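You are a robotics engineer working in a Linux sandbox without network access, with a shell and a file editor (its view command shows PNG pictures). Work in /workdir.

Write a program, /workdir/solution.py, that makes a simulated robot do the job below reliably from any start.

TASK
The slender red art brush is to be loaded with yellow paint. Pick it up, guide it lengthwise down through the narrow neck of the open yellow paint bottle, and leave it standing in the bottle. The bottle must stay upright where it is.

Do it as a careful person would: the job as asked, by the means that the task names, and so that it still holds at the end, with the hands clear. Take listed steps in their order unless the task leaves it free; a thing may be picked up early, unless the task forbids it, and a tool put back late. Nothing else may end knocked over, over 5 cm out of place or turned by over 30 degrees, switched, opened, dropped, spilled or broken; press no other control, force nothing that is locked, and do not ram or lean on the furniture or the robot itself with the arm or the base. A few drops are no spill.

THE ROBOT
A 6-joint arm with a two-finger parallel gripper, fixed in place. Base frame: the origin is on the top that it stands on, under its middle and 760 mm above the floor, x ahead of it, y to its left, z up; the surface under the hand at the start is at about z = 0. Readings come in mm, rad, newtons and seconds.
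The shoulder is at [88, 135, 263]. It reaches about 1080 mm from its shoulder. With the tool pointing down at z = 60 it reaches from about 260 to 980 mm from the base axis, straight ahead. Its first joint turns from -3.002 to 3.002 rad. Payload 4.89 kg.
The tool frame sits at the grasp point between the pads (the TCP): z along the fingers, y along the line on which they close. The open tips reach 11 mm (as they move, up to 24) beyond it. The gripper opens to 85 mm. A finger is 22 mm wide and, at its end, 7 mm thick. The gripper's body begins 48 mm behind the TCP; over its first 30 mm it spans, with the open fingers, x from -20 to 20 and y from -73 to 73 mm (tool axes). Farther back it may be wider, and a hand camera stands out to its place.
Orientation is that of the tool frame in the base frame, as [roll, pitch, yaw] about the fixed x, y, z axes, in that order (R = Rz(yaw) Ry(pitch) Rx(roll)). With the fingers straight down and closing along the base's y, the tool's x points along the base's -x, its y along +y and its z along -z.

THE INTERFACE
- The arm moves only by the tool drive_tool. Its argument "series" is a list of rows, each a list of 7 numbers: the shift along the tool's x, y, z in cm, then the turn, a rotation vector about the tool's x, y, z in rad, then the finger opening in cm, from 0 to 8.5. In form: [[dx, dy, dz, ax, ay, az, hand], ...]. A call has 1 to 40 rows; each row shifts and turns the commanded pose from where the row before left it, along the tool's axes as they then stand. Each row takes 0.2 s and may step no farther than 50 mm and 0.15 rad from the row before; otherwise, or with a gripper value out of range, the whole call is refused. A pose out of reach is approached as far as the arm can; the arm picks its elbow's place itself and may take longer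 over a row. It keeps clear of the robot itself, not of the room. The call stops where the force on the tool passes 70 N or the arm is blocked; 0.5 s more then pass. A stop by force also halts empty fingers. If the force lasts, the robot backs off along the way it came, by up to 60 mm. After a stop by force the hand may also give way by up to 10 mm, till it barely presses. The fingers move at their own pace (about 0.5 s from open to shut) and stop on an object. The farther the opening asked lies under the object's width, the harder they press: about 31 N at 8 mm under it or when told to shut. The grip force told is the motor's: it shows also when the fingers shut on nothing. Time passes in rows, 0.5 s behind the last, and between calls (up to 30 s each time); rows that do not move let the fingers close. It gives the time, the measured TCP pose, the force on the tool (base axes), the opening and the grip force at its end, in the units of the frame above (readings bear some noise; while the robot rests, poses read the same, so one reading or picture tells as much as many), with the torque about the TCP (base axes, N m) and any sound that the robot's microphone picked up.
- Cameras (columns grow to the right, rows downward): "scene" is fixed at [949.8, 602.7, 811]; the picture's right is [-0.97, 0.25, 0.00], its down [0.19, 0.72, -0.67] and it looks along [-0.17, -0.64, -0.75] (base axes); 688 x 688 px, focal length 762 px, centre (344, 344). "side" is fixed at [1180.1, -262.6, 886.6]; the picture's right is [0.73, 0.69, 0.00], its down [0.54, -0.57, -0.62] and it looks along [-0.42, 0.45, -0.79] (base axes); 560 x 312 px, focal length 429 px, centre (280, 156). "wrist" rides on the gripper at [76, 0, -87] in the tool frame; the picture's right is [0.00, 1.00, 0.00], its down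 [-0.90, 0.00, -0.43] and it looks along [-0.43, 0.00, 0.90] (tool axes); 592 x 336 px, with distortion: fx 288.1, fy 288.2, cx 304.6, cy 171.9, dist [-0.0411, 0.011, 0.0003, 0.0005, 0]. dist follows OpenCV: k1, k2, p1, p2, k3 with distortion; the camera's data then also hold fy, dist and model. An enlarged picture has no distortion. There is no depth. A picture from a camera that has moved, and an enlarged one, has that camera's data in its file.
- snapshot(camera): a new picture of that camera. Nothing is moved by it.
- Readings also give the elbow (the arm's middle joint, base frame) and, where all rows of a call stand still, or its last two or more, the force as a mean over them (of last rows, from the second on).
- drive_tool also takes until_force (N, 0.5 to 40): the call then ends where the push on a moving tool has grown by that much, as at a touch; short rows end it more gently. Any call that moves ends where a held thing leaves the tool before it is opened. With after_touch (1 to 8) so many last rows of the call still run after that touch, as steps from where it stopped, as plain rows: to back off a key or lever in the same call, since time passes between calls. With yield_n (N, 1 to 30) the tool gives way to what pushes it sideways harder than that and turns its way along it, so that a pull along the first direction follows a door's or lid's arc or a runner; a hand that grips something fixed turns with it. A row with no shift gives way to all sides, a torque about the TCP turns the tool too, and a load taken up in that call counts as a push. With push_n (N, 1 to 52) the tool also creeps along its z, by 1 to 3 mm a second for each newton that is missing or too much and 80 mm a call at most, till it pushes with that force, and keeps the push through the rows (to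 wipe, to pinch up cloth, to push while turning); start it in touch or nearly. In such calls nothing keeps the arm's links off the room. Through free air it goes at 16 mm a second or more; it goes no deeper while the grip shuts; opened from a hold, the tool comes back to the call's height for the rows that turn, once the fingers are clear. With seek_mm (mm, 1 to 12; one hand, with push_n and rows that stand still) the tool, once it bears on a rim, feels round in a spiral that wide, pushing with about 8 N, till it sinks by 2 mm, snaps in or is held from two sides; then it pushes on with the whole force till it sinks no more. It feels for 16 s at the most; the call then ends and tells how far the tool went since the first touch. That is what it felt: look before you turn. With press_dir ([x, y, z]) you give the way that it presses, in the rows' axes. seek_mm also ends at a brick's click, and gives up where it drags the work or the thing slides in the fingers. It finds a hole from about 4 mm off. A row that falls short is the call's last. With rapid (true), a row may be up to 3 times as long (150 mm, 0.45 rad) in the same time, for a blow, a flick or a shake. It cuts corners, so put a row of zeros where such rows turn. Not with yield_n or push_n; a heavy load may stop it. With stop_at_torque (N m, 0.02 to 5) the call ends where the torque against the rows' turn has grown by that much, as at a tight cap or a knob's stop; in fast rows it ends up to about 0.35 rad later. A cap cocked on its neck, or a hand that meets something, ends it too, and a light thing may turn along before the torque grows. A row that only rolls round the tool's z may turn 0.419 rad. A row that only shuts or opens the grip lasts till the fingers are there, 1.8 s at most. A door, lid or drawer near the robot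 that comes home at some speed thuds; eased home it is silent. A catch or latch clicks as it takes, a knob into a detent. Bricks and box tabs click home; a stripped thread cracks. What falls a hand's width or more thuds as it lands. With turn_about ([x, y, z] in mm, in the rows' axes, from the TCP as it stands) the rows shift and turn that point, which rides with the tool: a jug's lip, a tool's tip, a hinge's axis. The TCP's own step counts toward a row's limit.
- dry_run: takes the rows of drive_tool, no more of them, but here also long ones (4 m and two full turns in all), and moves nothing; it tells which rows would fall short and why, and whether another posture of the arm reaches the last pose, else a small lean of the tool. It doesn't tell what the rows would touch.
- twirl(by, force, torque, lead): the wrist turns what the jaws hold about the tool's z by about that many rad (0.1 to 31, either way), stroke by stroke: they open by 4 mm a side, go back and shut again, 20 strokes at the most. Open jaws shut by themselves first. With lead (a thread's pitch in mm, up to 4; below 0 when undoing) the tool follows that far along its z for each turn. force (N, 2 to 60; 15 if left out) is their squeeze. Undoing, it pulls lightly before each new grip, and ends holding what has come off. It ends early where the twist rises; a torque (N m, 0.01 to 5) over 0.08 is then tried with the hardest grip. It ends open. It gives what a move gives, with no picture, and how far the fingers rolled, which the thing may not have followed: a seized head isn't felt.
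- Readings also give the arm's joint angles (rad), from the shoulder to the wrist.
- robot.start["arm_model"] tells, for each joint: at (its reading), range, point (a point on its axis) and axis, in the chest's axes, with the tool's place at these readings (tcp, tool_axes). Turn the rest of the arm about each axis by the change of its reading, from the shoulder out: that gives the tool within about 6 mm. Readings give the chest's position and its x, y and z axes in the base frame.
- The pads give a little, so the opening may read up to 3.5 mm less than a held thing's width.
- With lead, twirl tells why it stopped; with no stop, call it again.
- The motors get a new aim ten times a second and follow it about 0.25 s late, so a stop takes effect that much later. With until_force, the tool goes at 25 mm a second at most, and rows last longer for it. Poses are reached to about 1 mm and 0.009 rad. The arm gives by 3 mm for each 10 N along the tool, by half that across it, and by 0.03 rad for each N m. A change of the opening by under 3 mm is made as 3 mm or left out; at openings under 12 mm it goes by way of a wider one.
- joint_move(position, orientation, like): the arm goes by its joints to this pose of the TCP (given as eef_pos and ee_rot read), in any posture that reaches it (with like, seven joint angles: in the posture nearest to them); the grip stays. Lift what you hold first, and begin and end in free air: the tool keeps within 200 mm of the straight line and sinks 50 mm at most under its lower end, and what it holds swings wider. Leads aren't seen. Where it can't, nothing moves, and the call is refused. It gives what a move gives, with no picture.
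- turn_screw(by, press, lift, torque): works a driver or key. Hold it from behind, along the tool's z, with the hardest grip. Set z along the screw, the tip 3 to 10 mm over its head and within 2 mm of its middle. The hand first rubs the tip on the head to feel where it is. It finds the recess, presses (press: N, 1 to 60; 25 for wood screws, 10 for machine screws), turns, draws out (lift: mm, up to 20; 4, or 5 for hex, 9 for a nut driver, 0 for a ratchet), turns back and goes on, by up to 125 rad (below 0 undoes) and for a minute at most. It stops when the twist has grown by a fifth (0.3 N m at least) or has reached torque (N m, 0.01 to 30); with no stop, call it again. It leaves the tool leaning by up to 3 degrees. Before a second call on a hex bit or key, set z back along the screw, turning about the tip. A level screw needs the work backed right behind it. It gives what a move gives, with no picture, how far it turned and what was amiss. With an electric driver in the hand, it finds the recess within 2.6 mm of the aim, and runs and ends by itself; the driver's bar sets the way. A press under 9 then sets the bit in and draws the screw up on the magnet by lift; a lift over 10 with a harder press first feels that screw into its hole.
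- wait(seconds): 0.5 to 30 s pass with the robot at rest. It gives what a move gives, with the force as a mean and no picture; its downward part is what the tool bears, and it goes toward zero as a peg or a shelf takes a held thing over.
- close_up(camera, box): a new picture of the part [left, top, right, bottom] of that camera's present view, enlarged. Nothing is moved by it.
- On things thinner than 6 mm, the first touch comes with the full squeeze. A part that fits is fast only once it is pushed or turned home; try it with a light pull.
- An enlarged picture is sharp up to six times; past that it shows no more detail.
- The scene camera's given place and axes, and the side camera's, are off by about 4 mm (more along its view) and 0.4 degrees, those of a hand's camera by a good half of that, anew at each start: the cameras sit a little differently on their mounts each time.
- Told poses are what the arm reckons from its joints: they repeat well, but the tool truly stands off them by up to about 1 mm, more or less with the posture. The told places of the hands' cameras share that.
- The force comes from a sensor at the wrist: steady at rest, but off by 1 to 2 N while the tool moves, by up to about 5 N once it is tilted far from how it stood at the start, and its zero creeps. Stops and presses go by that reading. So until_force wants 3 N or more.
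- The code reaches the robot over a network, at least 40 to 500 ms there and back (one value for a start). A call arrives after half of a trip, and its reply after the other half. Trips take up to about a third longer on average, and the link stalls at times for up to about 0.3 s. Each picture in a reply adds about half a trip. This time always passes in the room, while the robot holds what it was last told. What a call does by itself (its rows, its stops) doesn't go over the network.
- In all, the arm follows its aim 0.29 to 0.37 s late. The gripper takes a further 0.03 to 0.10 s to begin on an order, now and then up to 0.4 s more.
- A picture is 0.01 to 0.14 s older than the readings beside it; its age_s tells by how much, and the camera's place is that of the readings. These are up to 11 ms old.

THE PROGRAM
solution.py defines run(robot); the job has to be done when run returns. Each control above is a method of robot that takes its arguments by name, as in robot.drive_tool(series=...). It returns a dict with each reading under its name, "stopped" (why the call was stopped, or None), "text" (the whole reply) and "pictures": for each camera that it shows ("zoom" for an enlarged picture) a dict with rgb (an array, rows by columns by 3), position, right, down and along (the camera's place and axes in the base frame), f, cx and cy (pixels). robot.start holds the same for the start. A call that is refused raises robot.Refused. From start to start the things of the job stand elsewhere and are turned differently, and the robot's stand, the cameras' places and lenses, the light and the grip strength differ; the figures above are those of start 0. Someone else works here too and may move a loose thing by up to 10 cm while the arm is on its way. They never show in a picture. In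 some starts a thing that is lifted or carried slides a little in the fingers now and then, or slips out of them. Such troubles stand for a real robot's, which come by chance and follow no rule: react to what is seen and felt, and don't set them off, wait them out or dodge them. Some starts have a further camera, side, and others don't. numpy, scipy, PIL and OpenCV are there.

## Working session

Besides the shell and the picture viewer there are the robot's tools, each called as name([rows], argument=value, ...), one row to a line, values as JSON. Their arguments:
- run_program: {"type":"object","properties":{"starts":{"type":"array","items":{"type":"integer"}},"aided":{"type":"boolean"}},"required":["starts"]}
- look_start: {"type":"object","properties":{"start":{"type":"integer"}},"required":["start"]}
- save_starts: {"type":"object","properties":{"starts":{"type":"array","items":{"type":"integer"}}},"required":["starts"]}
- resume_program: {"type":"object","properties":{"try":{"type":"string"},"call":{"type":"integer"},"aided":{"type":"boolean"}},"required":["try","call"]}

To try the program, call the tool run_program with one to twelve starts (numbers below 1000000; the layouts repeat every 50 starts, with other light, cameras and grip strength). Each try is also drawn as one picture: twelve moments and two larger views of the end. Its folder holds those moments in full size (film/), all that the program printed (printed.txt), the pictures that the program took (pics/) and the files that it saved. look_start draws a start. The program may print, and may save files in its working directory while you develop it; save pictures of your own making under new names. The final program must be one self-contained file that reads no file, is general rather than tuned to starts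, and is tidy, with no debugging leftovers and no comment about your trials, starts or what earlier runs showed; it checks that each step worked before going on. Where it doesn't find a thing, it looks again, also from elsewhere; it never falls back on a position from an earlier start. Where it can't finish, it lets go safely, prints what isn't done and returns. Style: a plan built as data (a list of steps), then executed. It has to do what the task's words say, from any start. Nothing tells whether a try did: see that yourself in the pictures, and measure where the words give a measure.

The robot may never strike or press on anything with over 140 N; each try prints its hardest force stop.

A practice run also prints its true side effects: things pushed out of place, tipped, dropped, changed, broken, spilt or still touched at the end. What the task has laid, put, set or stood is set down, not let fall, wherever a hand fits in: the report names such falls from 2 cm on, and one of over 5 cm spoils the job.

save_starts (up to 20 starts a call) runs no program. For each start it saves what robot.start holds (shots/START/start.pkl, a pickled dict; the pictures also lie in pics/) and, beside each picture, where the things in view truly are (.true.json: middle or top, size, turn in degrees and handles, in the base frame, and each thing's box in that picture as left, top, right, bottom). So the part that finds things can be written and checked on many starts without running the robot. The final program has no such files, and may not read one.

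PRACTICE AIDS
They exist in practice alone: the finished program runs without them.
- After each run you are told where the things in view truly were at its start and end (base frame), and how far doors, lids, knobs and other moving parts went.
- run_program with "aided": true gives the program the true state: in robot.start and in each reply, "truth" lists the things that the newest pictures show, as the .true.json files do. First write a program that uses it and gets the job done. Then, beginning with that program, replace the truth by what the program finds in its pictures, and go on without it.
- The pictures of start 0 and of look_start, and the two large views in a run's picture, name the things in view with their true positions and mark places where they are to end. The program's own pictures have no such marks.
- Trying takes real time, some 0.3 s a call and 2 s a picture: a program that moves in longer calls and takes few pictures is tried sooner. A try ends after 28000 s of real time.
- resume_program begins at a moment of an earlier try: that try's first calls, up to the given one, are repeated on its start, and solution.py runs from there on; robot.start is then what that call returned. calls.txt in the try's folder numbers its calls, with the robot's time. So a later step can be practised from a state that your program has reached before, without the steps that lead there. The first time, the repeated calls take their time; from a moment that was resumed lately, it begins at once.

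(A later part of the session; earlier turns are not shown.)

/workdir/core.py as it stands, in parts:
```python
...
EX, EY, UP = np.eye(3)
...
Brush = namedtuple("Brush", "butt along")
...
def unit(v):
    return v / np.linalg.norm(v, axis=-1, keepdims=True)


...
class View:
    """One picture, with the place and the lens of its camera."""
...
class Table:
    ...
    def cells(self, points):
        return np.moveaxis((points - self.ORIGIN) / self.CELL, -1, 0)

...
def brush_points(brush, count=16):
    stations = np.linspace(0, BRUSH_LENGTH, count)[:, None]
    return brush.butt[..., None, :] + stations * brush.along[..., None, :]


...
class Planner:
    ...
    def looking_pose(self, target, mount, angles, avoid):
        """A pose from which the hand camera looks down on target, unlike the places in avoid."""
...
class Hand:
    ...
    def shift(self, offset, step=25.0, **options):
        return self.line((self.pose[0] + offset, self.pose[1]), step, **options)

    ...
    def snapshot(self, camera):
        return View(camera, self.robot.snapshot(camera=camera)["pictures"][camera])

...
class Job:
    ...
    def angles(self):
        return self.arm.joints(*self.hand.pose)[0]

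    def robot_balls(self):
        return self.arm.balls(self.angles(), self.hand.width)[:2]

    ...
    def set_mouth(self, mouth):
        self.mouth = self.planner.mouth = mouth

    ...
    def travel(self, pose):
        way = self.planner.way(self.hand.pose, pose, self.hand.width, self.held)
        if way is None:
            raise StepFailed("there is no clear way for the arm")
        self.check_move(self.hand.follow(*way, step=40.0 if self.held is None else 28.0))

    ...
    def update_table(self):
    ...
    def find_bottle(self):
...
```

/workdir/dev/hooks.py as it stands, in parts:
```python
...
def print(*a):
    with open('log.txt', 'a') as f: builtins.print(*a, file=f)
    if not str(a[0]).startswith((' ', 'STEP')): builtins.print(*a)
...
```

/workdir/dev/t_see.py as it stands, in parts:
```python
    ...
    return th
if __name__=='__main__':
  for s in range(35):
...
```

```bash
cd /workdir && cut -c1-240 runs/006_start7/log.txt; echo ======; cut -c1-240 runs/006_start9/log.txt
```

```text
STEP find the bottle
STEP find the brush
  #4 drive t=7 22 [957.3, 53.2, 228.9] w 85.2 F [0.3, -0.1, -0.1]  
STEP survey the table
  #6 drive t=10 7 [736.6, -30.8, 302.4] w 85.2 F [0.4, -0.4, -0.3]  
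STEP lay the brush ready
STEP pick up the brush
  GRIP st 48 skew 14 flip 0 lean 30 open 24 room,gap [9.2 8.1]
  #9 drive t=20 40 [991.4, 137.0, 147.0] w 24.0 F [-0.1, -0.3, 1.1]  
  #10 drive t=21 2 [994.7, 149.0, 137.4] w 24.0 F [-0.6, -0.8, 1.6]  
  LOOK #12 [990.4 194.3   4.7] -76.4 centre err [ 2.8  4.  -0.3] true yaw -76.0 tilt 0
  #13 drive t=23 5 [999.8, 150.7, 70.7] w 24.0 F [-0.5, 0.1, 1.4]  
  LOOK #14 [990.9 193.4   4.7] -76.5 centre err [ 3.2  3.  -0.3] true yaw -76.0 tilt 0
  #15 drive t=24 3 [1002.1, 148.7, 31.0] w 24.0 F [-0.8, -0.2, 2.0]  
  LOOK #16 [991.2 190.4   4.7] -76.5 centre err [ 3.4  0.  -0.3] true yaw -76.0 tilt 0
  #17 drive t=27 9 [1000.6, 146.5, 26.6] w 24.0 F [-0.6, -0.3, 1.8] stopped in row 9: the force on the tool changed by as much a 
  #18 drive t=28 1 [1000.7, 146.7, 26.6] w 24.0 F [-0.7, -0.4, 1.6]  
  #19 drive t=30 2 [1000.7, 147.1, 27.3] w 5.2 F [-0.1, -0.1, 3.0]  
  #20 drive t=31 4 [1001.0, 147.4, 71.9] w 0.0 F [-0.6, -0.4, 1.0] stopped in row 4: the held thing left the tool; the commande 
pick up the brush: the brush has slipped out of the fingers
  #21 drive t=33 4 [1001.3, 147.6, 130.3] w 0.0 F [-0.5, -0.3, 1.0]  
STEP find the brush
  #22 drive t=35 6 [963.2, 111.5, 228.6] w 85.2 F [0.3, 0.0, 0.1]  
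STEP survey the table
  #24 drive t=38 7 [749.5, 30.2, 302.9] w 85.2 F [0.1, -0.1, 0.5]  
STEP lay the brush ready
STEP pick up the brush
  GRIP st 48 skew 7 flip 0 lean 30 open 24 room,gap [7.6 4.3]
  #27 drive t=41 9 [1000.5, 156.5, 135.1] w 24.5 F [-0.5, 0.0, 0.6]  
  LOOK #29 [984.2 196.8   4.7] -65.9 centre err [ 3.1  4.  -0.3] true yaw -65.0 tilt 18
  #30 drive t=43 5 [1003.0, 155.2, 72.2] w 24.5 F [-0.7, 0.1, 1.1]  
  LOOK #31 [984.3 195.7   4.7] -65.9 centre err [ 3.2  3.  -0.3] true yaw -65.0 tilt 18
  #32 drive t=45 3 [1002.3, 153.9, 30.3] w 24.5 F [-0.5, -0.1, 1.7]  
  LOOK #33 [986.  192.1   4.7] -66.0 centre err [ 4.8 -0.7 -0.3] true yaw -65.0 tilt 18
  #34 drive t=47 8 [1004.4, 151.4, 26.5] w 24.5 F [-0.2, -0.4, 2.0] stopped in row 8: the force on the tool changed by as much a 
  #35 drive t=48 1 [1004.4, 151.4, 26.5] w 24.5 F [-0.1, -0.1, 1.5]  
  #36 drive t=49 2 [1004.3, 151.5, 26.7] w 5.2 F [-0.4, -0.1, 1.9]  
  #37 drive t=51 4 [1004.0, 151.2, 71.7] w 5.2 F [-0.4, -0.4, 0.7]  
STEP bring it to the bottle
  #38 drive t=57 27 [708.2, -82.4, 307.7] w 5.2 F [1.4, -2.3, -1.9]  
  FIT mouth ['wrist', 'scene', 'side'] lines ['scene', 'side', 'wrist'] ferrule ['scene', 'side'] misfit 1.9
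  AIM #47 off 92.8 tip [715.5 -66.  128.9] pitch -1.3 yaw 0.7 slide -0.8 mouth [795.4 -17.4 153.1] centre err [ 0.2 -2.1  0.4] true yaw -99.0 tilt 90 mouth err [-0.6 -2.4]
  side -119.99999999999999 -1
STEP aim at the mouth
  #48 drive t=60 3 [708.1, -82.3, 367.1] w 5.2 F [1.7, -2.4, -2.3]  
  #49 drive t=62 4 [784.3, -36.7, 366.8] w 5.2 F [1.3, -2.8, -2.1]  
  #50 drive t=63 2 [783.8, -36.9, 355.8] w 5.2 F [1.6, -2.1, -1.9]  
  FIT mouth ['wrist', 'scene', 'side'] lines ['scene', 'side', 'wrist'] ferrule ['scene', 'side'] misfit 1.9
  AIM #55 off 1.2 tip [795.9 -18.3 177.8] pitch -1.1 yaw 0.6 slide -1.2 mouth [795.4 -17.3 153.1] centre err [ 0.5 -1.8  1.3] true yaw -11.0 tilt 91 mouth err [-0.6 -2.3]
STEP lower it to the bottom
  #56 drive t=66 4 [783.5, -37.4, 336.9] w 5.2 F [1.5, -2.2, -1.5]  
  #57 drive t=69 9 [784.7, -36.1, 296.0] w 5.2 F [1.8, -2.6, -1.4]  
  FIT mouth ['wrist', 'scene', 'side'] lines ['scene', 'side', 'wrist'] ferrule ['scene', 'side'] misfit 2.1
  AIM #62 off 1.2 tip [796.4 -16.8 117.3] pitch -1.2 yaw 0.5 slide -0.4 mouth [795.3 -17.4 153.1] centre err [ 0.3 -1.7 -0.2] true yaw 2.0 tilt 91 mouth err [-0.7 -2.4]
  #63 drive t=73 10 [784.0, -36.8, 248.9] w 5.2 F [1.5, -2.6, -1.5]  
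  #64 drive t=76 11 [783.5, -36.9, 196.2] w 5.2 F [1.4, -2.1, -1.6]  
  #65 drive t=78 10 [783.2, -37.1, 182.7] w 5.2 F [1.4, -2.5, 0.8]  
STEP let go
  #66 drive t=80 2 [783.1, -37.1, 181.7] w 44.0 F [1.7, -2.7, -1.5]  
  #67 drive t=82 7 [737.8, -114.3, 222.3] w 44.0 F [1.6, -2.2, -2.4]  
STEP check that it stands
STEP clear the hand away
  #70 drive t=84 5 [717.9, -148.6, 322.4] w 44.0 F [1.5, -2.7, -2.5]  
The brush stands in the yellow paint bottle.
======
STEP find the bottle
STEP find the brush
  #4 drive t=4 8 [668.2, 17.5, 229.5] w 85.3 F [1.5, -0.3, 0.5]  
STEP survey the table
  #6 drive t=7 8 [410.6, 96.4, 302.9] w 85.3 F [2.1, 0.1, 0.7]  
STEP lay the brush ready
STEP pick up the brush
  GRIP st 48 skew 0 flip 0 lean 40 open 24 room,gap [98.1 25.7]
  #9 drive t=13 22 [549.6, -27.6, 135.3] w 24.1 F [-0.8, -0.2, -0.8]  
  LOOK #12 [519.4 -46.    4.7] 33.9 centre err [-0.1  1.6 -0.3] true yaw 34.0 tilt 0
  #13 drive t=15 5 [553.3, -23.4, 70.0] w 24.1 F [-0.6, -0.5, -0.6]  
  LOOK #14 [519.4 -46.    4.7] 33.9 centre err [-0.1 61.6  0.7] true yaw 30.0 tilt 60
pick up the brush: the brush no longer lies where it was seen
  #15 drive t=17 5 [552.9, -23.0, 130.0] w 24.1 F [-1.1, -0.7, -0.6]  
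STEP find the brush
  #16 drive t=18 4 [569.2, -27.4, 229.8] w 85.3 F [0.3, 0.2, -0.5]  
STEP survey the table
  #18 drive t=21 9 [369.3, 36.9, 303.0] w 85.3 F [0.6, -0.1, -0.3]  
STEP lay the brush ready
STEP pick up the brush
  GRIP st 48 skew 0 flip 0 lean 40 open 24 room,gap [98.3 25.7]
  #21 drive t=25 12 [546.1, -85.4, 135.3] w 24.1 F [-0.3, -0.5, 0.2]  
  LOOK #24 [ 513.1 -105.2    4.7] 27.7 centre err [-0.4  2.2 -0.3] true yaw 29.0 tilt 54
  #25 drive t=27 5 [549.2, -85.6, 70.7] w 24.1 F [-0.2, 0.0, -0.2]  
  LOOK #26 [ 513.  -105.     4.7] 27.7 centre err [-0.4  2.2 -0.3] true yaw 29.0 tilt 54
  #27 drive t=28 3 [549.4, -85.6, 29.7] w 24.1 F [-0.8, -0.6, 0.5]  
  LOOK #28 [ 512.9 -104.9    4.7] 27.6 centre err [-0.4  2.3 -0.3] true yaw 29.0 tilt 54
  #29 drive t=30 8 [549.4, -86.1, 25.5] w 24.1 F [-0.4, -1.0, -0.6] stopped in row 7: the force on the tool changed by as much a 
  #30 drive t=31 1 [549.4, -86.1, 25.5] w 24.1 F [-0.7, -0.7, -0.1]  
  #31 drive t=32 2 [549.4, -86.1, 25.7] w 5.2 F [-0.3, -0.8, 0.1]  
  #32 drive t=34 4 [549.2, -85.8, 71.3] w 5.2 F [-0.2, -0.7, -0.4]  
STEP bring it to the bottle
  #33 drive t=35 26 [549.0, -85.7, 180.7] w 0.0 F [-0.5, 0.2, -1.2] stopped in row 5: the held thing left the tool; the commande 
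bring it to the bottle: the brush has slipped out of the fingers
STEP find the brush
  #34 drive t=37 4 [558.9, -84.6, 229.6] w 85.3 F [-0.5, -0.6, -0.3]  
STEP survey the table
  #36 drive t=40 9 [353.0, 37.7, 303.3] w 85.3 F [0.6, -0.6, -0.3]  
STEP lay the brush ready
STEP pick up the brush
  GRIP st 48 skew 0 flip 0 lean 40 open 24 room,gap [97.1 25.7]
  #39 drive t=43 10 [534.8, -91.1, 134.6] w 23.5 F [-0.5, -0.8, 0.1]  
  LOOK #42 [ 499.8 -110.7    4.7] 27.7 centre err [-0.6  2.6 -0.3] true yaw 29.0 tilt 54
  #43 drive t=45 5 [536.5, -92.0, 70.3] w 23.5 F [-0.3, -1.1, 0.1]  
  LOOK #44 [ 500.7 -110.1    4.7] 27.6 centre err [ 0.4  3.  -0.3] true yaw 29.0 tilt 54
  #45 drive t=47 3 [537.4, -91.7, 30.0] w 23.5 F [-1.0, -1.1, -0.7]  
  LOOK #46 [ 500.6 -110.     4.7] 27.6 centre err [ 0.3  3.1 -0.3] true yaw 29.0 tilt 54
  #47 drive t=49 8 [537.2, -90.6, 25.7] w 23.5 F [-0.7, -0.9, 0.2] stopped in row 7: the force on the tool changed by as much a 
  #48 drive t=50 1 [537.2, -90.6, 25.7] w 23.5 F [-0.8, -1.0, 0.0]  
  #49 drive t=51 2 [537.1, -90.6, 25.8] w 5.2 F [-0.7, -0.4, 0.0]  
  #50 drive t=52 4 [537.1, -90.3, 71.5] w 5.2 F [-0.4, -1.3, -0.9]  
STEP bring it to the bottle
  #51 drive t=58 22 [461.4, 126.6, 310.4] w 5.2 F [3.3, 0.1, 0.9]  
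  FIT mouth ['wrist', 'scene', 'side'] lines ['scene', 'side', 'wrist'] ferrule ['scene', 'side', 'wrist'] misfit 0.7
  AIM #60 off 94.0 tip [448.4 116.  127.7] pitch -1.2 yaw 0.1 slide -1.4 mouth [355.5  97.6 152.8] centre err [-0.2  2.1  0.1] true yaw 82.0 tilt 90 mouth err [0.5 0.6]
  side 35.0 -1
STEP aim at the mouth
  #61 drive t=60 3 [461.5, 126.4, 371.3] w 5.2 F [3.4, -0.2, 0.5]  
  #62 drive t=62 4 [372.7, 109.2, 371.1] w 5.2 F [3.6, 0.3, 1.6]  
  #63 drive t=63 2 [372.8, 109.9, 359.8] w 5.2 F [3.0, -0.2, 0.6]  
  FIT mouth ['wrist', 'scene', 'side'] lines ['scene', 'side', 'wrist'] ferrule ['scene', 'side', 'wrist'] misfit 0.7
  AIM #68 off 1.4 tip [354.5  98.4 178.2] pitch -1.0 yaw 0.1 slide -2.0 mouth [355.4  97.4 152.8] centre err [0.2 1.2 0.7] true yaw 162.0 tilt 91 mouth err [0.4 0.4]
STEP lower it to the bottom
  #69 drive t=66 4 [372.8, 109.2, 340.8] w 5.2 F [3.7, -0.1, 1.2]  
  #70 drive t=68 9 [371.9, 109.0, 299.9] w 5.2 F [2.8, 0.7, 0.8]  
  FIT mouth ['wrist', 'scene', 'side'] lines ['scene', 'side', 'wrist'] ferrule ['scene', 'side', 'wrist'] misfit 0.8
  AIM #75 off 0.8 tip [354.6  97.5 118. ] pitch -1.1 yaw 0.1 slide -1.8 mouth [355.5  97.4 152.8] centre err [0.7 1.3 0.5] true yaw 156.0 tilt 91 mouth err [0.5 0.4]
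  #76 drive t=72 10 [372.6, 109.3, 251.4] w 5.2 F [2.9, -0.6, 0.9]  
  #77 drive t=75 11 [372.8, 109.2, 200.7] w 5.2 F [3.8, 0.4, 1.2]  
  #78 drive t=78 13 [373.2, 109.3, 186.2] w 5.2 F [3.5, 0.1, 1.8] stopped in row 12: the force on the tool changed by as much  
STEP let go
  #79 drive t=79 2 [373.2, 109.3, 186.1] w 44.1 F [3.5, 0.3, 1.0]  
  #80 drive t=81 7 [446.7, 161.4, 226.5] w 44.1 F [4.1, 0.3, 1.1]  
STEP check that it stands
STEP clear the hand away
  #83 drive t=83 5 [478.9, 183.4, 326.7] w 44.1 F [3.1, 0.4, 0.9]  
The brush stands in the yellow paint bottle.
```

```bash
cd /workdir && grep -H "AIM" runs/00[56]*/log.txt | sed 's/tip \[[^]]*\]//; s/mouth \[[^]]*\]//' | cut -c1-200; cat runs/006_start0/printed.txt | head -20; cat runs/006_start0/calls.txt | sed -n 28,36p
```

```text
runs/006_start0/log.txt:  AIM #30 off 98.9  pitch -1.3 yaw -1.8 slide 6.4  centre err [-0.3 -0.1 -3.3] true yaw -64.0 tilt 90 mouth err [-0.  -1.1]
runs/006_start1/log.txt:  AIM #30 off 97.4  pitch -1.1 yaw 0.9 slide 2.8  centre err [-1.  -1.1 -0.2] true yaw -43.0 tilt 90 mouth err [-0.3 -0.8]
runs/006_start1/log.txt:  AIM #38 off 1.6  pitch -1.0 yaw 0.8 slide 2.4  centre err [-0.5 -0.   0.9] true yaw -153.0 tilt 91 mouth err [-0.9 -0.8]
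runs/006_start1/log.txt:  AIM #45 off 1.2  pitch -1.0 yaw 0.7 slide 2.1  centre err [-0.5 -0.9  0.3] true yaw -128.0 tilt 91 mouth err [-0.9 -1. ]
runs/006_start11/log.txt:  AIM #26 off 101.0  pitch -1.0 yaw -3.2 slide -1.0  centre err [ 1.5  1.3 -0.5] true yaw 159.0 tilt 90 mouth err [1.9 2. ]
runs/006_start11/log.txt:  AIM #32 off 3.1  pitch -1.4 yaw -2.9 slide -1.5  centre err [1.1 1.8 0. ] true yaw -93.0 tilt 91 mouth err [1.7 2.7]
runs/006_start11/log.txt:  AIM #36 off 1.2  pitch -1.4 yaw -2.7 slide -1.4  centre err [ 1.5  1.9 -0.3] true yaw -102.0 tilt 92 mouth err [1.7 2.5]
runs/006_start11/log.txt:  AIM #41 off 1.0  pitch -1.3 yaw -2.3 slide -0.8  centre err [ 1.3  1.5 -0.8] true yaw -104.0 tilt 92 mouth err [1.6 2.4]
runs/006_start13/log.txt:  AIM #30 off 96.6  pitch -1.3 yaw 0.3 slide 2.8  centre err [ 0.5  1.  -0.8] true yaw -178.0 tilt 90 mouth err [0.1 1.2]
runs/006_start13/log.txt:  AIM #38 off 1.3  pitch -1.2 yaw 0.3 slide 3.0  centre err [ 0.3  0.6 -1.4] true yaw -33.0 tilt 91 mouth err [0.2 0.8]
runs/006_start13/log.txt:  AIM #45 off 1.7  pitch -1.2 yaw 0.3 slide 2.4  centre err [ 0.2  0.3 -1.5] true yaw -14.0 tilt 91 mouth err [0.  0.6]
runs/006_start15/log.txt:  AIM #65 off 94.2  pitch -0.6 yaw -0.7 slide 1.4  centre err [-0.7  0.5 -0.4] true yaw -89.0 tilt 91 mouth err [-0.8  0.2]
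runs/006_start15/log.txt:  AIM #73 off 1.1  pitch -0.4 yaw -0.7 slide 1.4  centre err [-0.7 -0.5  0.3] true yaw -37.0 tilt 91 mouth err [-1.2  0.3]
runs/006_start15/log.txt:  AIM #80 off 0.9  pitch -0.4 yaw -0.6 slide 1.9  centre err [-1.   0.  -0.7] true yaw -57.0 tilt 91 mouth err [-1.2  0. ]
runs/006_start18/log.txt:  AIM #43 off 87.8  pitch -0.6 yaw -2.2 slide 1.0  centre err [-1.7  0.2 -0.7] true yaw -58.0 tilt 89 mouth err [-2.4 -0.5]
runs/006_start18/log.txt:  AIM #51 off 2.1  pitch -1.1 yaw -2.0 slide 0.6  centre err [-1.7  0.1  0. ] true yaw 89.0 tilt 92 mouth err [-2.6 -0.7]
runs/006_start18/log.txt:  AIM #58 off 0.3  pitch -1.1 yaw -1.9 slide 0.5  centre err [-1.1 -0.5 -0.7] true yaw 84.0 tilt 91 mouth err [-2.4 -0.8]
runs/006_start2/log.txt:  AIM #29 off 97.1  pitch -1.5 yaw -1.4 slide -1.0  centre err [-1.3  0.  -0.9] true yaw -66.0 tilt 90 mouth err [-2.3 -0. ]
runs/006_start2/log.txt:  AIM #37 off 0.9  pitch -1.5 yaw -1.2 slide -1.9  centre err [-0.8  0.1  0.4] true yaw 12.0 tilt 91 mouth err [-2.6 -0.3]
runs/006_start2/log.txt:  AIM #44 off 1.5  pitch -1.5 yaw -1.1 slide -1.1  centre err [-1.2  0.1 -0.2] true yaw 20.0 tilt 91 mouth err [-2.4 -0.4]
runs/006_start3/log.txt:  AIM #30 off 99.6  pitch -1.3 yaw -1.3 slide 5.0  centre err [-0.3  0.3  1.2] true yaw 29.0 tilt 90 mouth err [0.9 0.3]
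runs/006_start3/log.txt:  AIM #38 off 1.0  pitch -1.2 yaw -1.2 slide 4.2  centre err [0.  0.7 1.7] true yaw 130.0 tilt 91 mouth err [1.1 0.7]
runs/006_start3/log.txt:  AIM #45 off 1.4  pitch -1.3 yaw -1.1 slide 4.5  centre err [-0.   0.6  0.9] true yaw 131.0 tilt 91 mouth err [1.4 0.3]
runs/006_start32/log.txt:  AIM #31 off 91.8  pitch -1.1 yaw 0.2 slide 2.0  centre err [-1.4 -1.1 -0.6] true yaw 86.0 tilt 90 mouth err [-2.3 -1. ]
runs/006_start32/log.txt:  AIM #39 off 0.1  pitch -1.1 yaw 0.1 slide 1.3  centre err [-1.2  0.4 -0.9] true yaw 20.0 tilt 91 mouth err [-2.6 -0.6]
runs/006_start32/log.txt:  AIM #46 off 0.0  pitch -1.3 yaw 0.2 slide 1.3  centre err [-0.8  0.3 -0.1] true yaw 12.0 tilt 92 mouth err [-2.7 -0.6]
runs/006_start4/log.txt:  AIM #50 off 95.1  pitch -0.9 yaw -0.1 slide -1.0  centre err [0.2 1.3 5. ] true yaw -18.0 tilt 91 mouth err [-0.1  0.2]
runs/006_start4/log.txt:  AIM #58 off 2.7  pitch -0.8 yaw -0.1 slide 6.8  centre err [ 0.1  0.  -1. ] true yaw -56.0 tilt 92 mouth err [-0.4  0.7]
runs/006_start4/log.txt:  AIM #65 off 1.2  pitch -0.9 yaw -0.2 slide 6.2  centre err [-0.1  1.3 -0.2] true yaw -62.0 tilt 91 mouth err [-0.2  1.3]
runs/006_start7/log.txt:  AIM #47 off 92.8  pitch -1.3 yaw 0.7 slide -0.8  centre err [ 0.2 -2.1  0.4] true yaw -99.0 tilt 90 mouth err [-0.6 -2.4]
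runs/006_start7/log.txt:  AIM #55 off 1.2  pitch -1.1 yaw 0.6 slide -1.2  centre err [ 0.5 -1.8  1.3] true yaw -11.0 tilt 91 mouth err [-0.6 -2.3]
runs/006_start7/log.txt:  AIM #62 off 1.2  pitch -1.2 yaw 0.5 slide -0.4  centre err [ 0.3 -1.7 -0.2] true yaw 2.0 tilt 91 mouth err [-0.7 -2.4]
runs/006_start9/log.txt:  AIM #60 off 94.0  pitch -1.2 yaw 0.1 slide -1.4  centre err [-0.2  2.1  0.1] true yaw 82.0 tilt 90 mouth err [0.5 0.6]
runs/006_start9/log.txt:  AIM #68 off 1.4  pitch -1.0 yaw 0.1 slide -2.0  centre err [0.2 1.2 0.7] true yaw 162.0 tilt 91 mouth err [0.4 0.4]
runs/006_start9/log.txt:  AIM #75 off 0.8  pitch -1.1 yaw 0.1 slide -1.8  centre err [0.7 1.3 0.5] true yaw 156.0 tilt 91 mouth err [0.5 0.4]
aim at the mouth: the brush has slipped out of the fingers
lay the brush ready: the brush cannot be reached where it lies
lay the brush ready: the brush cannot be reached where it lies
lay the brush ready: the brush cannot be reached where it lies
lay the brush ready: the brush cannot be reached where it lies
lay the brush ready: the brush cannot be reached where it lies
lay the brush ready: the brush cannot be reached where it lies
lay the brush ready: the brush cannot be reached where it lies
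lay the brush ready: the brush cannot be reached where it lies
lay the brush ready: the brush cannot be reached where it lies
lay the brush ready: the brush cannot be reached where it lies
lay the brush ready: the brush cannot be reached where it lies
lay the brush ready: the brush cannot be reached where it lies
Not done: lay the brush ready, pick up the brush, bring it to the bottle, aim at the mouth, lower it to the bottom, let go, check that it stands, clear the hand away
28 30.8 s close_up
29 31.0 s close_up
30 31.1 s snapshot
31 32.9 s drive_tool
32 34.3 s drive_tool
33 37.1 s drive_tool
34 37.2 s snapshot
35 37.5 s snapshot
36 44.2 s drive_tool
```

```bash
cd /workdir && cat dev/mont.py dev/t4.py && python3 - <<'E'
import pickle
from PIL import Image
for n in ('v037_snap_wrist','v039_snap_wrist','v035_snap_scene'):
    kw,p,T=pickle.load(open('runs/006_start0/%s.pkl'%n,'rb'))
    Image.fromarray(p['rgb']).save('pics/%s.png'%n)
for k,v in T.items(): print(k,{a:b for a,b in v.items() if a not in('name',)})
E
python3 dev/mont.py pics/a.png 2 700 pics/v037_snap_wrist.png pics/v039_snap_wrist.png pics/v035_snap_scene.png start0/pics/000_side.png
```

```text
import sys,cv2,numpy as np
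out=sys.argv[1]; cols=int(sys.argv[2]); W=int(sys.argv[3]); fs=sys.argv[4:]
ims=[]
for f in fs:
    im=cv2.imread(f); s=W/im.shape[1]; im=cv2.resize(im,None,fx=s,fy=s,interpolation=cv2.INTER_AREA if s<1 else cv2.INTER_CUBIC)
    cv2.putText(im,'/'.join(f.split('/')[-3:])[-34:],(4,14),0,0.45,(0,255,0),1); ims.append(im)
rows=[]
for i in range(0,len(ims),cols):
    r=ims[i:i+cols]; h=max(x.shape[0] for x in r)
    row=np.zeros((h,W*cols,3),np.uint8)
    for k,x in enumerate(r): row[:x.shape[0],k*W:k*W+x.shape[1]]=x[:,:W]
    rows.append(row)
cv2.imwrite(out,np.vstack(rows))
import sys,time; sys.path.insert(0,'.')
from core import *
import pickle,json,glob
np.set_printoptions(precision=0,suppress=True)
def truth(s):
    th={}
    for f in glob.glob(f'shots/{s}/pics/*.true.json'):
        for t in json.load(open(f))['things']: th[t['name']]=t
    return th
class R: pass
ims=[]
for s in range(35):
    r=R(); r.start=pickle.load(open(f'shots/{s}/start.pkl','rb')); th=truth(s); j=Job(r)
    B=np.array(th['art brush']['centre']); d=heading(th['art brush']['yaw']*DEG); O=np.array(th['yellow paint bottle']['centre'])
    j.brush=Brush(B-112.5*d,d); j.set_mouth(O*[1,1,0]+153*UP); t0=time.time(); j.update_table(); P=j.planner
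    g=P.dipping_grip(j.brush,j.eyes()); line='%2d'%s
    if g: line+=' direct skew %.0f lean %.0f'%(g.skew/DEG,g.lean/DEG)+str(np.array(P.judge(*grasp_pose(j.brush,g),24)))
    else:
        gs=P.shifting_grips(j.brush)
        for g in gs:
            pl=P.resting_place(g,B)
            if pl: break
        if gs:
            line+=' SHIFT st %.0f skew %.0f flip %.0f lean %.0f'%(g.station,g.skew/DEG,g.flip/DEG,g.lean/DEG)+str(np.array(P.judge(*grasp_pose(j.brush,g),24)))
            if pl: line+=' to %s %.0f'%(pl.butt+112*pl.along,azimuth_of(pl.along)/DEG)
        else: line+=' NONE'
    sd=P.dipping_sides(held_by(Grip(48,0,0,40*DEG,24)),j.eyes())
    print(line,'| sides',len(sd),[round(x[0]/DEG) for x in sd[:1]],'eyes',[round(azimuth_of(e-O)/DEG) for e,_ in j.eyes()],'%.1fs'%(time.time()-t0))
    T=j.table; h=(T.taken*np.arange(1,21)).max(-1)*8
    im=np.dstack([(T.inland>0)*70,np.clip(h*2.5,0,255),np.clip(h*1.5,0,255)+(h>0)*15]).astype(np.uint8)
    for p in brush_points(j.brush,40): c=T.cells(p); im[int(c[0]),int(c[1])]=(0,0,255)
    c=T.cells(O); cv2.circle(im,(int(c[1]),int(c[0])),3,(255,255,255),-1)
    im=cv2.resize(im[:,45:],None,fx=2,fy=2,interpolation=cv2.INTER_NEAREST); cv2.putText(im,str(s),(3,20),0,0.7,(255,255,255)); ims.append(im)
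ims=ims[:24]
cv2.imwrite('pics/a.png',np.vstack([np.hstack(ims[i:i+8]) for i in range(0,24,8)]))
art brush {'centre': [1155.0, 188.0, 4.0], 'size': [225.0, 9.0, 10.0], 'yaw': -12.0, 'tilt': 90, 'foot_top_z': [-3.0, 11.0]}
yellow paint bottle {'centre': [1028.0, 178.0, 77.0], 'size': [52.0, 52.0, 153.0], 'yaw': -144.0, 'tilt': 0, 'foot_top_z': [0.0, 153.0]}
yellow paint bottle cap {'centre': [580.0, 130.0, 9.0], 'size': [33.0, 33.0, 17.0], 'yaw': 0.0, 'tilt': 0, 'foot_top_z': [0.0, 17.0]}
pencil {'centre': [628.0, 0.0, 4.0], 'size': [172.0, 8.0, 8.0], 'yaw': 0.0, 'tilt': 0, 'foot_top_z': [0.0, 8.0]}
white paint cup {'centre': [865.0, 233.0, 40.0], 'size': [71.0, 69.0, 80.0], 'yaw': 0.0, 'tilt': 0, 'foot_top_z': [0.0, 80.0]}
white-tipped stir stick {'centre': [1187.0, 244.0, 54.0], 'size': [114.0, 9.0, 2.0], 'yaw': 45.0, 'tilt': 60, 'foot_top_z': [4.0, 104.0]}
nearly empty white cup {'centre': [1177.0, 236.0, 40.0], 'size': [71.0, 69.0, 80.0], 'yaw': -1.0, 'tilt': 0, 'foot_top_z': [0.0, 80.0]}
orange-tipped stir stick {'centre': [948.0, 377.0, 54.0], 'size': [114.0, 9.0, 2.0], 'yaw': -125.0, 'tilt': 60, 'foot_top_z': [4.0, 104.0]}
orange paint cup {'centre': [955.0, 387.0, 40.0], 'size': [71.0, 69.0, 80.0], 'yaw': 0.0, 'tilt': 0, 'foot_top_z': [0.0, 80.0]}
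teal paint cup {'centre': [1072.0, 478.0, 40.0], 'size': [71.0, 69.0, 80.0], 'yaw': 0.0, 'tilt': 0, 'foot_top_z': [0.0, 80.0]}
teal-tipped stir stick {'centre': [1082.0, 486.0, 54.0], 'size': [114.0, 9.0, 2.0], 'yaw': 38.0, 'tilt': 60, 'foot_top_z': [4.0, 104.0]}
```

View /workdir/pics/a.png

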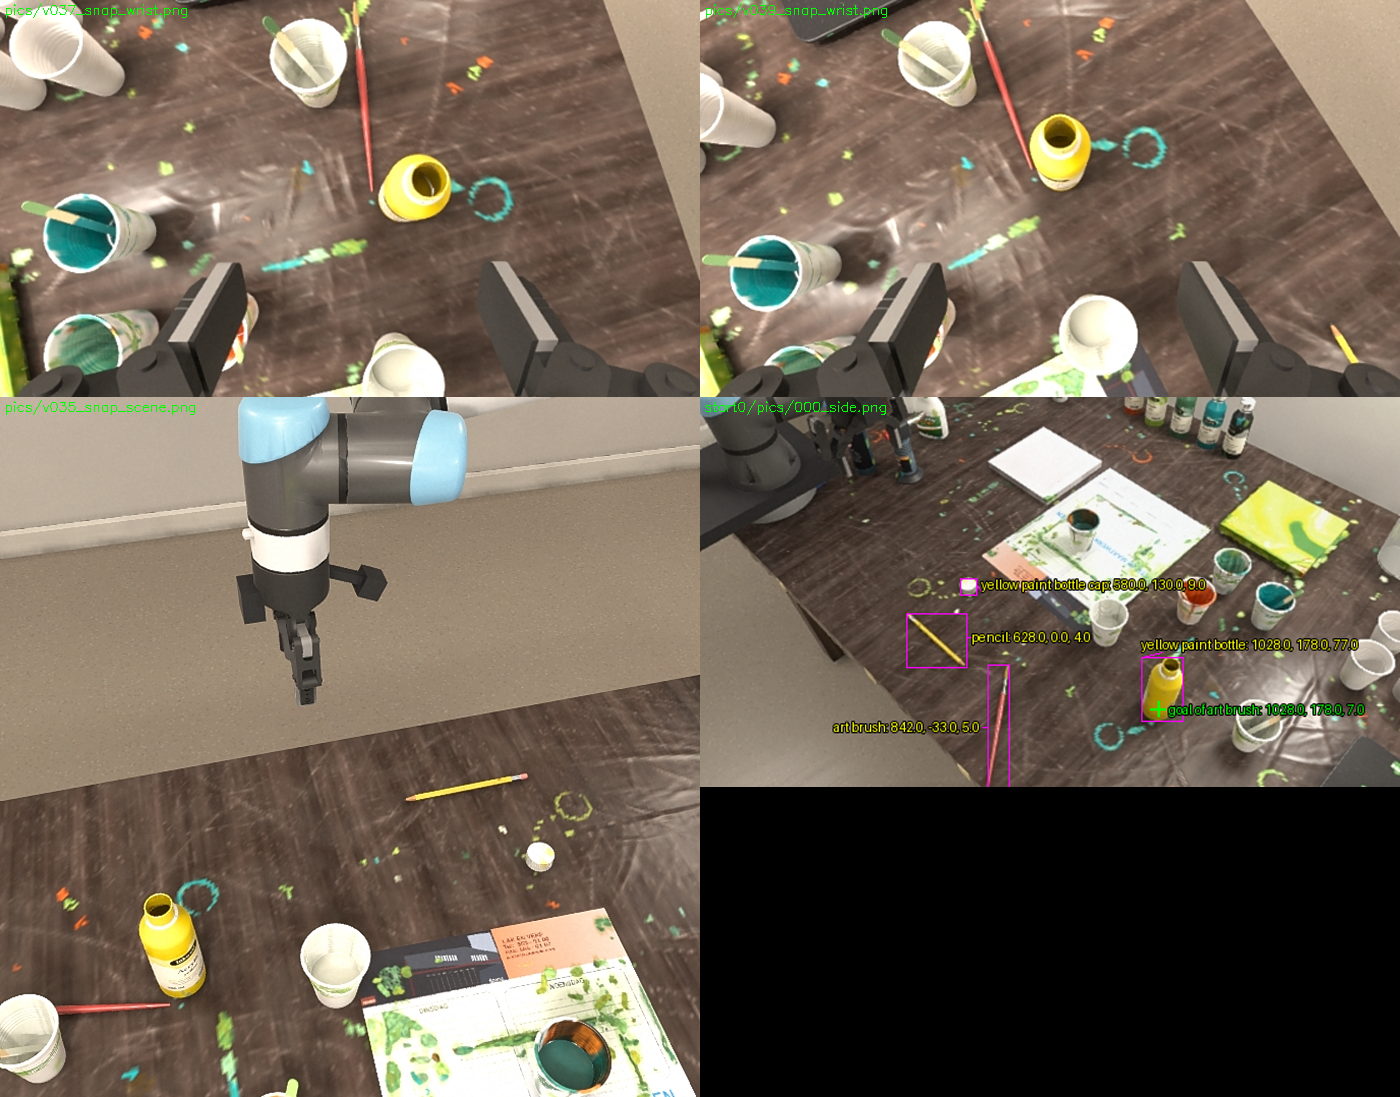

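```bash
cd /workdir && cat > dev/t5.py <<'E'
import sys,time; sys.path.insert(0,'.')
from core import *
import pickle,json,glob,re
np.set_printoptions(precision=0,suppress=True)
class R: pass
def load(run, upto=1):
    s=int(re.search(r'start(\d+)',run).group(1))
    r=R(); r.start=pickle.load(open(f'shots/{s%50}/start.pkl','rb')); j=Job(r)
    for f in sorted(glob.glob(f'{run}/map*.pkl'))[:upto]:
        views,mouth,brush=pickle.load(open(f,'rb')); j.unmapped=[]
        for v,b in views:
            w=View.__new__(View); w.__dict__.update(v); j.unmapped.append((w,b))
        j.brush=Brush(*brush); j.set_mouth(mouth); j.update_table()
    return j
def draw(j,name):
    T=j.table; taken=T.gap<0; h=(taken*np.arange(1,21)).max(-1)*8
    im=np.dstack([(T.inland>0)*70,np.clip(h*2.5,0,255),np.clip(h*1.5,0,255)+(h>0)*15]).astype(np.uint8)
    for p in brush_points(j.brush,40): c=T.cells(p); im[int(c[0]),int(c[1])]=(0,0,255)
    c=T.cells(j.mouth); cv2.circle(im,(int(c[1]),int(c[0])),3,(255,255,255),-1)
    im=cv2.resize(im[:,45:],None,fx=3,fy=3,interpolation=cv2.INTER_NEAREST); cv2.putText(im,name,(3,20),0,0.7,(255,255,255)); return im
if __name__=='__main__':
    runs=sys.argv[1:]; ims=[draw(load(r),r[5:]) for r in runs]
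    while len(ims)%4: ims.append(ims[0]*0)
    cv2.imwrite('pics/a.png',np.vstack([np.hstack(ims[i:i+4]) for i in range(0,len(ims),4)]))
E
python3 dev/t5.py runs/006_*
```

```text
(no output)
```

View /workdir/pics/a.png

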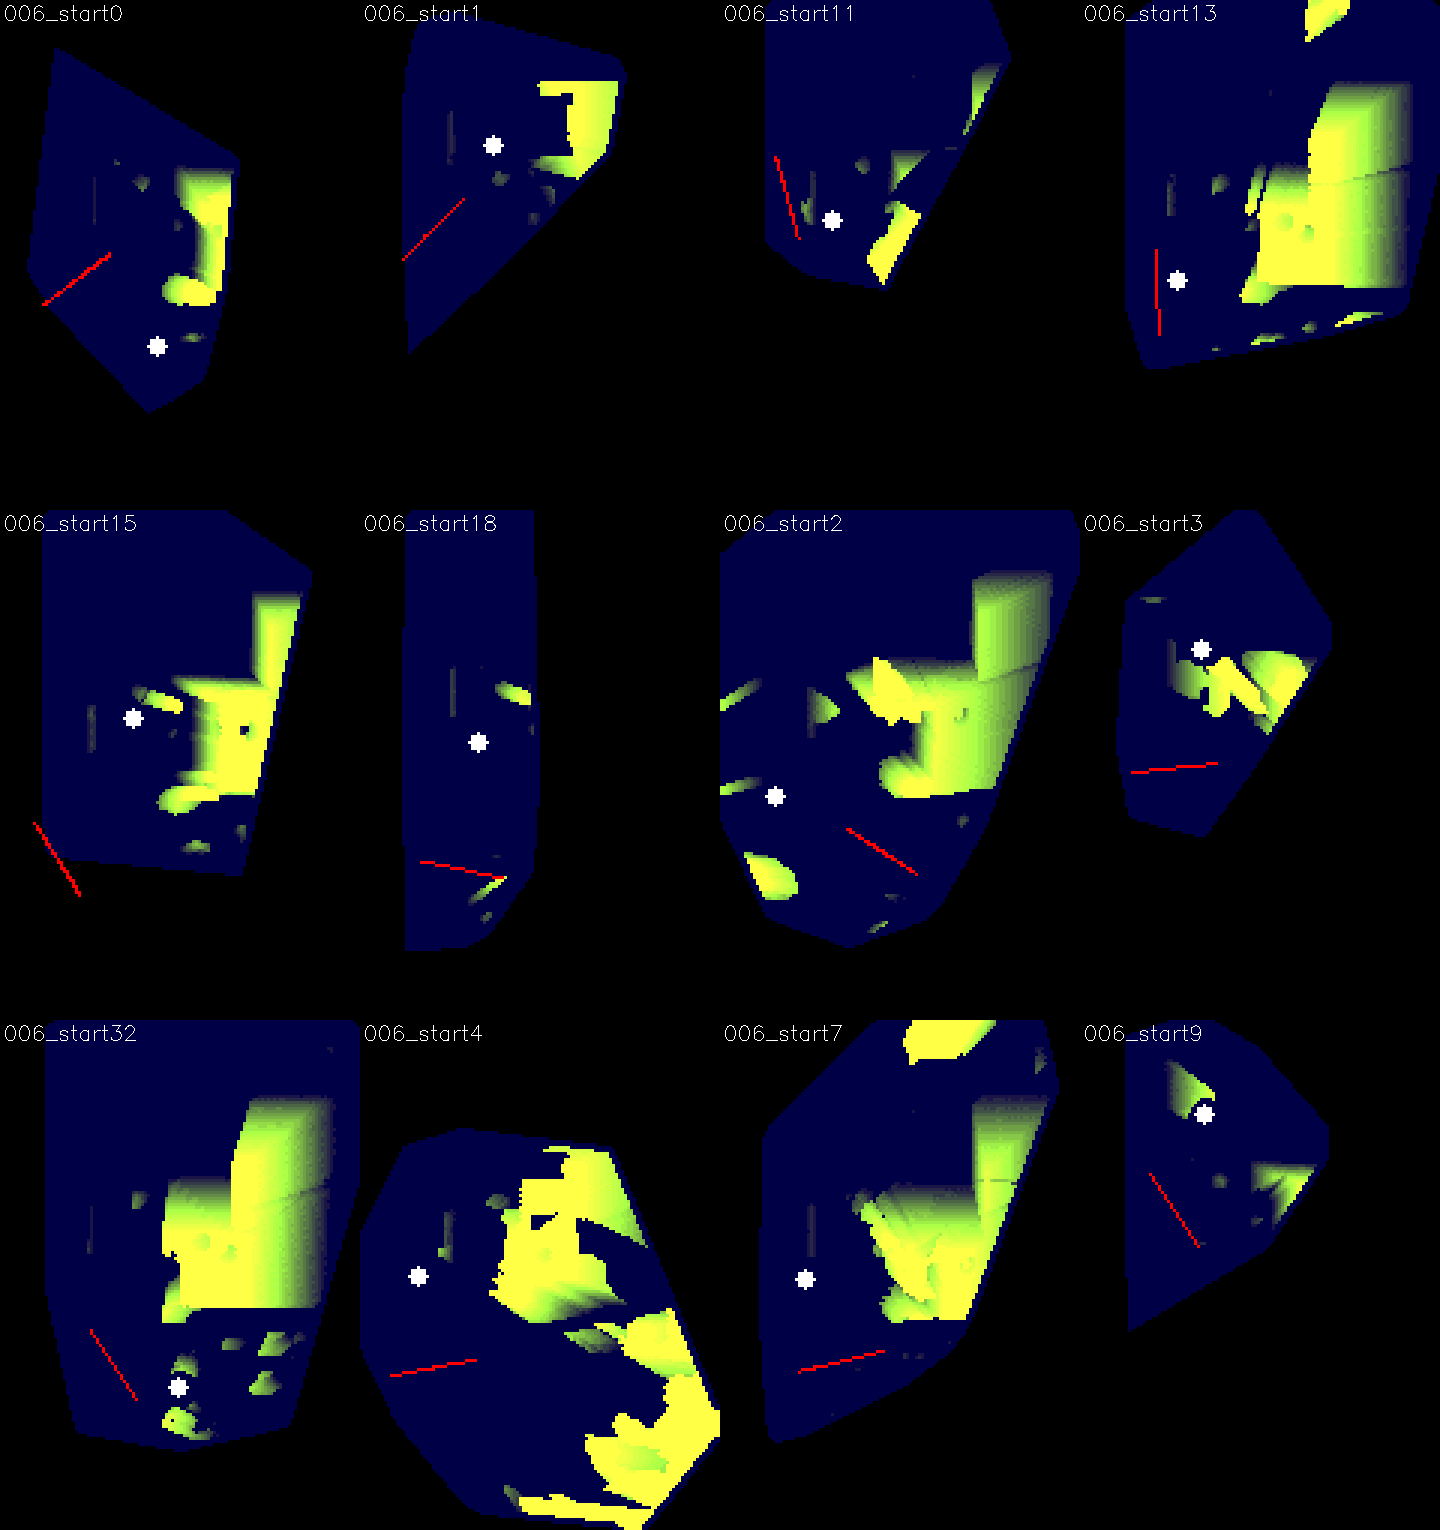

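```bash
cd /workdir && cp -r src src_v1 && cp core.py solution.py && cat >> solution.py <<'E'

import pickle
def run(robot):
    j=Job(robot); T={t['name']:t for t in robot.start['truth']}
    j.find_bottle()
    targets=[j.mouth*[1,1,0], np.array(T['art brush']['centre'])*[1,1,0], np.array([800.,250,0])]
    out=[]
    for k,t in enumerate(targets):
        j.viewpoints=[]
        pose=j.planner.looking_pose(t+ (0 if k==1 else -0)*UP, j.hand.mount, j.angles(), [])
        up=0 if k==1 else 70
        pose=(pose[0]+up*UP-0.3*up*unit(t),pose[1])
        try: j.travel(pose)
        except StepFailed as e: print(e); continue
        views=[]
        for d in (0,40,40):
            if d: j.hand.shift(d*pose[1][:,1]*(-1 if pose[1][:,1]@pose[0]>0 else 1))
            r=robot.snapshot(camera='wrist')
            for x in r.get('truth') or []: T[x['name']]=x
            views.append((r['pictures']['wrist'], j.robot_balls()))
        out.append((t,views))
    pickle.dump((out,T),open('stereo.pkl','wb'))
E
```

```text
(no output)
```

run_program(starts=[0,4,18,2,11,32], aided=true)

```text
start 0: the program ran to its end; ended at 19 s after 20 calls; force stops 0; side effects: none; picture: runs/007_start0/film.png
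truly, at the start (base frame, mm): art brush middle [842.0, -33.0, 5.0], turned 127.0 degrees; yellow paint bottle middle [1028.0, 178.0, 77.0], turned -144.0 degrees; yellow paint bottle cap middle [580.0, 130.0, 9.0], turned 0.0 degrees; pencil middle [628.0, 0.0, 4.0], turned 0.0 degrees
truly, at the end (base frame, mm): art brush middle [842.0, -33.0, 5.0], turned 127.0 degrees; yellow paint bottle middle [1028.0, 178.0, 77.0], turned -144.0 degrees; layered paint cup middle [672.0, 386.0, 40.0], turned 0.0 degrees; white paint cup middle [865.0, 233.0, 40.0], turned 0.0 degrees; paint-stained planner sheet middle [694.0, 417.0, 0.0], its own corners [[531.0, 212.0, 0.0], [840.0, 199.0, 0.0], [857.0, 623.0, 0.0], [549.0, 636.0, 0.0]], 100% lying open; orange-tipped stir stick middle [948.0, 377.0, 54.0], turned -125.0 degrees; orange paint cup middle [955.0, 387.0, 40.0], turned 0.0 degrees; yellow paint bottle cap middle [580.0, 130.0, 9.0], turned 0.0 degrees; drained green cup middle [965.0, 501.0, 40.0], turned 0.0 degrees; pencil middle [628.0, 0.0, 4.0], turned 0.0 degrees

start 4: the program ran to its end; ended at 19 s after 20 calls; force stops 0; side effects: none; picture: runs/007_start4/film.png
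truly, at the start (base frame, mm): art brush middle [1029.0, -44.0, 5.0], turned 101.0 degrees; yellow paint bottle middle [783.0, -83.0, 77.0], turned 73.0 degrees; pencil middle [666.0, 0.0, 4.0], turned 0.0 degrees; yellow paint bottle cap middle [580.0, 130.0, 9.0], turned 0.0 degrees
truly, at the end (base frame, mm): art brush middle [1029.0, -44.0, 5.0], turned 101.0 degrees; yellow paint bottle middle [783.0, -83.0, 77.0], turned 73.0 degrees; layered paint cup middle [672.0, 386.0, 40.0], turned 0.0 degrees; white paint cup middle [865.0, 233.0, 40.0], turned 0.0 degrees; paint-stained planner sheet middle [694.0, 417.0, 0.0], its own corners [[531.0, 212.0, 0.0], [840.0, 199.0, 0.0], [857.0, 623.0, 0.0], [549.0, 636.0, 0.0]], 100% lying open; yellow paint bottle cap middle [580.0, 130.0, 9.0], turned 0.0 degrees; orange-tipped stir stick middle [948.0, 377.0, 54.0], turned -125.0 degrees; orange paint cup middle [955.0, 387.0, 40.0], turned 0.0 degrees; pencil middle [666.0, 0.0, 4.0], turned 0.0 degrees; drained green cup middle [965.0, 501.0, 40.0], turned 0.0 degrees

start 18: the program ran to its end; ended at 20 s after 20 calls; force stops 0; side effects: none; picture: runs/007_start18/film.png
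truly, at the start (base frame, mm): art brush middle [1057.0, 35.0, 5.0], turned 78.0 degrees; yellow paint bottle middle [720.0, 77.0, 77.0], turned 73.0 degrees
truly, at the end (base frame, mm): art brush middle [1057.0, 35.0, 5.0], turned 78.0 degrees; yellow paint bottle middle [720.0, 77.0, 77.0], turned 73.0 degrees; white paint cup middle [865.0, 233.0, 40.0], turned 0.0 degrees; yellow paint bottle cap middle [580.0, 130.0, 9.0], turned 0.0 degrees; layered paint cup middle [672.0, 386.0, 40.0], turned 0.0 degrees; pencil middle [578.0, 0.0, 4.0], turned 0.0 degrees; orange paint cup middle [955.0, 387.0, 40.0], turned 0.0 degrees; paint-stained planner sheet middle [694.0, 417.0, 0.0], its own corners [[531.0, 212.0, 0.0], [840.0, 199.0, 0.0], [857.0, 623.0, 0.0], [549.0, 636.0, 0.0]], 100% lying open

start 2: the program ran to its end; ended at 20 s after 20 calls; force stops 0; side effects: none; picture: runs/007_start2/film.png
truly, at the start (base frame, mm): art brush middle [1012.0, 196.0, 5.0], turned 57.0 degrees; yellow paint bottle middle [870.0, -87.0, 77.0], turned -105.0 degrees
truly, at the end (base frame, mm): art brush middle [1012.0, 196.0, 5.0], turned 57.0 degrees; yellow paint bottle middle [870.0, -87.0, 77.0], turned -105.0 degrees; white paint cup middle [815.0, 233.0, 40.0], turned 0.0 degrees; yellow paint bottle cap middle [530.0, 130.0, 9.0], turned 0.0 degrees; layered paint cup middle [622.0, 386.0, 40.0], turned 0.0 degrees; pencil middle [623.0, 0.0, 4.0], turned 0.0 degrees; orange-tipped stir stick middle [898.0, 377.0, 54.0], turned -125.0 degrees; paint-stained planner sheet middle [644.0, 417.0, 0.0], its own corners [[481.0, 212.0, 0.0], [790.0, 199.0, 0.0], [807.0, 623.0, 0.0], [499.0, 636.0, 0.0]], 100% lying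 open; orange paint cup middle [905.0, 387.0, 40.0], turned 0.0 degrees

start 11: the program ran to its end; ended at 26 s after 20 calls; force stops 0; side effects: none; picture: runs/007_start11/film.png
truly, at the start (base frame, mm): art brush middle [627.0, -63.0, 5.0], turned -165.0 degrees; yellow paint bottle middle [689.0, 59.0, 77.0], turned 34.0 degrees; yellow paint bottle cap middle [530.0, 130.0, 9.0], turned 0.0 degrees; torch gas wheel middle [150.0, 266.0, 162.0], turned to 0.0 degrees (shut 0.0, open 120.0); torch igniter button middle [150.0, 239.0, 135.0], slid to -0.0 (shut 0.0, open 6.0); layered paint cup middle [622.0, 386.0, 40.0], turned 0.0 degrees
truly, at the end (base frame, mm): art brush middle [627.0, -63.0, 5.0], turned -165.0 degrees; yellow paint bottle middle [689.0, 59.0, 77.0], turned 34.0 degrees; white paint cup middle [815.0, 233.0, 40.0], turned 0.0 degrees; orange-tipped stir stick middle [898.0, 377.0, 54.0], turned -125.0 degrees; orange paint cup middle [905.0, 387.0, 40.0], turned 0.0 degrees; layered paint cup middle [622.0, 386.0, 40.0], turned 0.0 degrees; pencil middle [606.0, 0.0, 4.0], turned 0.0 degrees; yellow paint bottle cap middle [530.0, 130.0, 9.0], turned 0.0 degrees; nearly empty white cup middle [1125.0, 235.0, 40.0], turned 0.0 degrees; white-tipped stir stick middle [1134.0, 244.0, 54.0], turned 45.0 degrees; paint-stained planner sheet middle [644.0, 417.0, 0.0], its own corners [[481.0, 212.0, 0.0], [790.0, 199.0, 0.0], [807.0, 623.0, 0.0], [499.0, 636.0, 0.0]], 100% lying open; drained green cup middle [915.0, 501.0, 40.0], turned 0.0 degrees
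truly, parts that move: torch gas wheel turns from 0 (shut) to 120 (open) degrees: 0 at the start, 0 to 0 on the way, 0 at the end; torch igniter button slides from 0 (shut) to 6 (open) mm: -0 at the start, -0 to -0 on the way, -0 at the end

start 32: the program ran to its end; ended at 20 s after 20 calls; force stops 0; side effects: none; picture: runs/007_start32/film.png
truly, at the start (base frame, mm): art brush middle [1021.0, 61.0, 5.0], turned 34.0 degrees; yellow paint bottle middle [1080.0, 233.0, 77.0], turned -116.0 degrees
truly, at the end (base frame, mm): art brush middle [1021.0, 61.0, 5.0], turned 34.0 degrees; yellow paint bottle middle [1080.0, 233.0, 77.0], turned -116.0 degrees; white paint cup middle [865.0, 233.0, 40.0], turned 0.0 degrees; yellow paint bottle cap middle [580.0, 130.0, 9.0], turned 0.0 degrees; layered paint cup middle [672.0, 386.0, 40.0], turned 0.0 degrees; pencil middle [660.0, 0.0, 4.0], turned 0.0 degrees; paint-stained planner sheet middle [694.0, 417.0, 0.0], its own corners [[531.0, 212.0, 0.0], [840.0, 199.0, 0.0], [857.0, 623.0, 0.0], [549.0, 636.0, 0.0]], 100% lying open; orange-tipped stir stick middle [948.0, 377.0, 54.0], turned -125.0 degrees; orange paint cup middle [955.0, 387.0, 40.0], turned 0.0 degrees
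```

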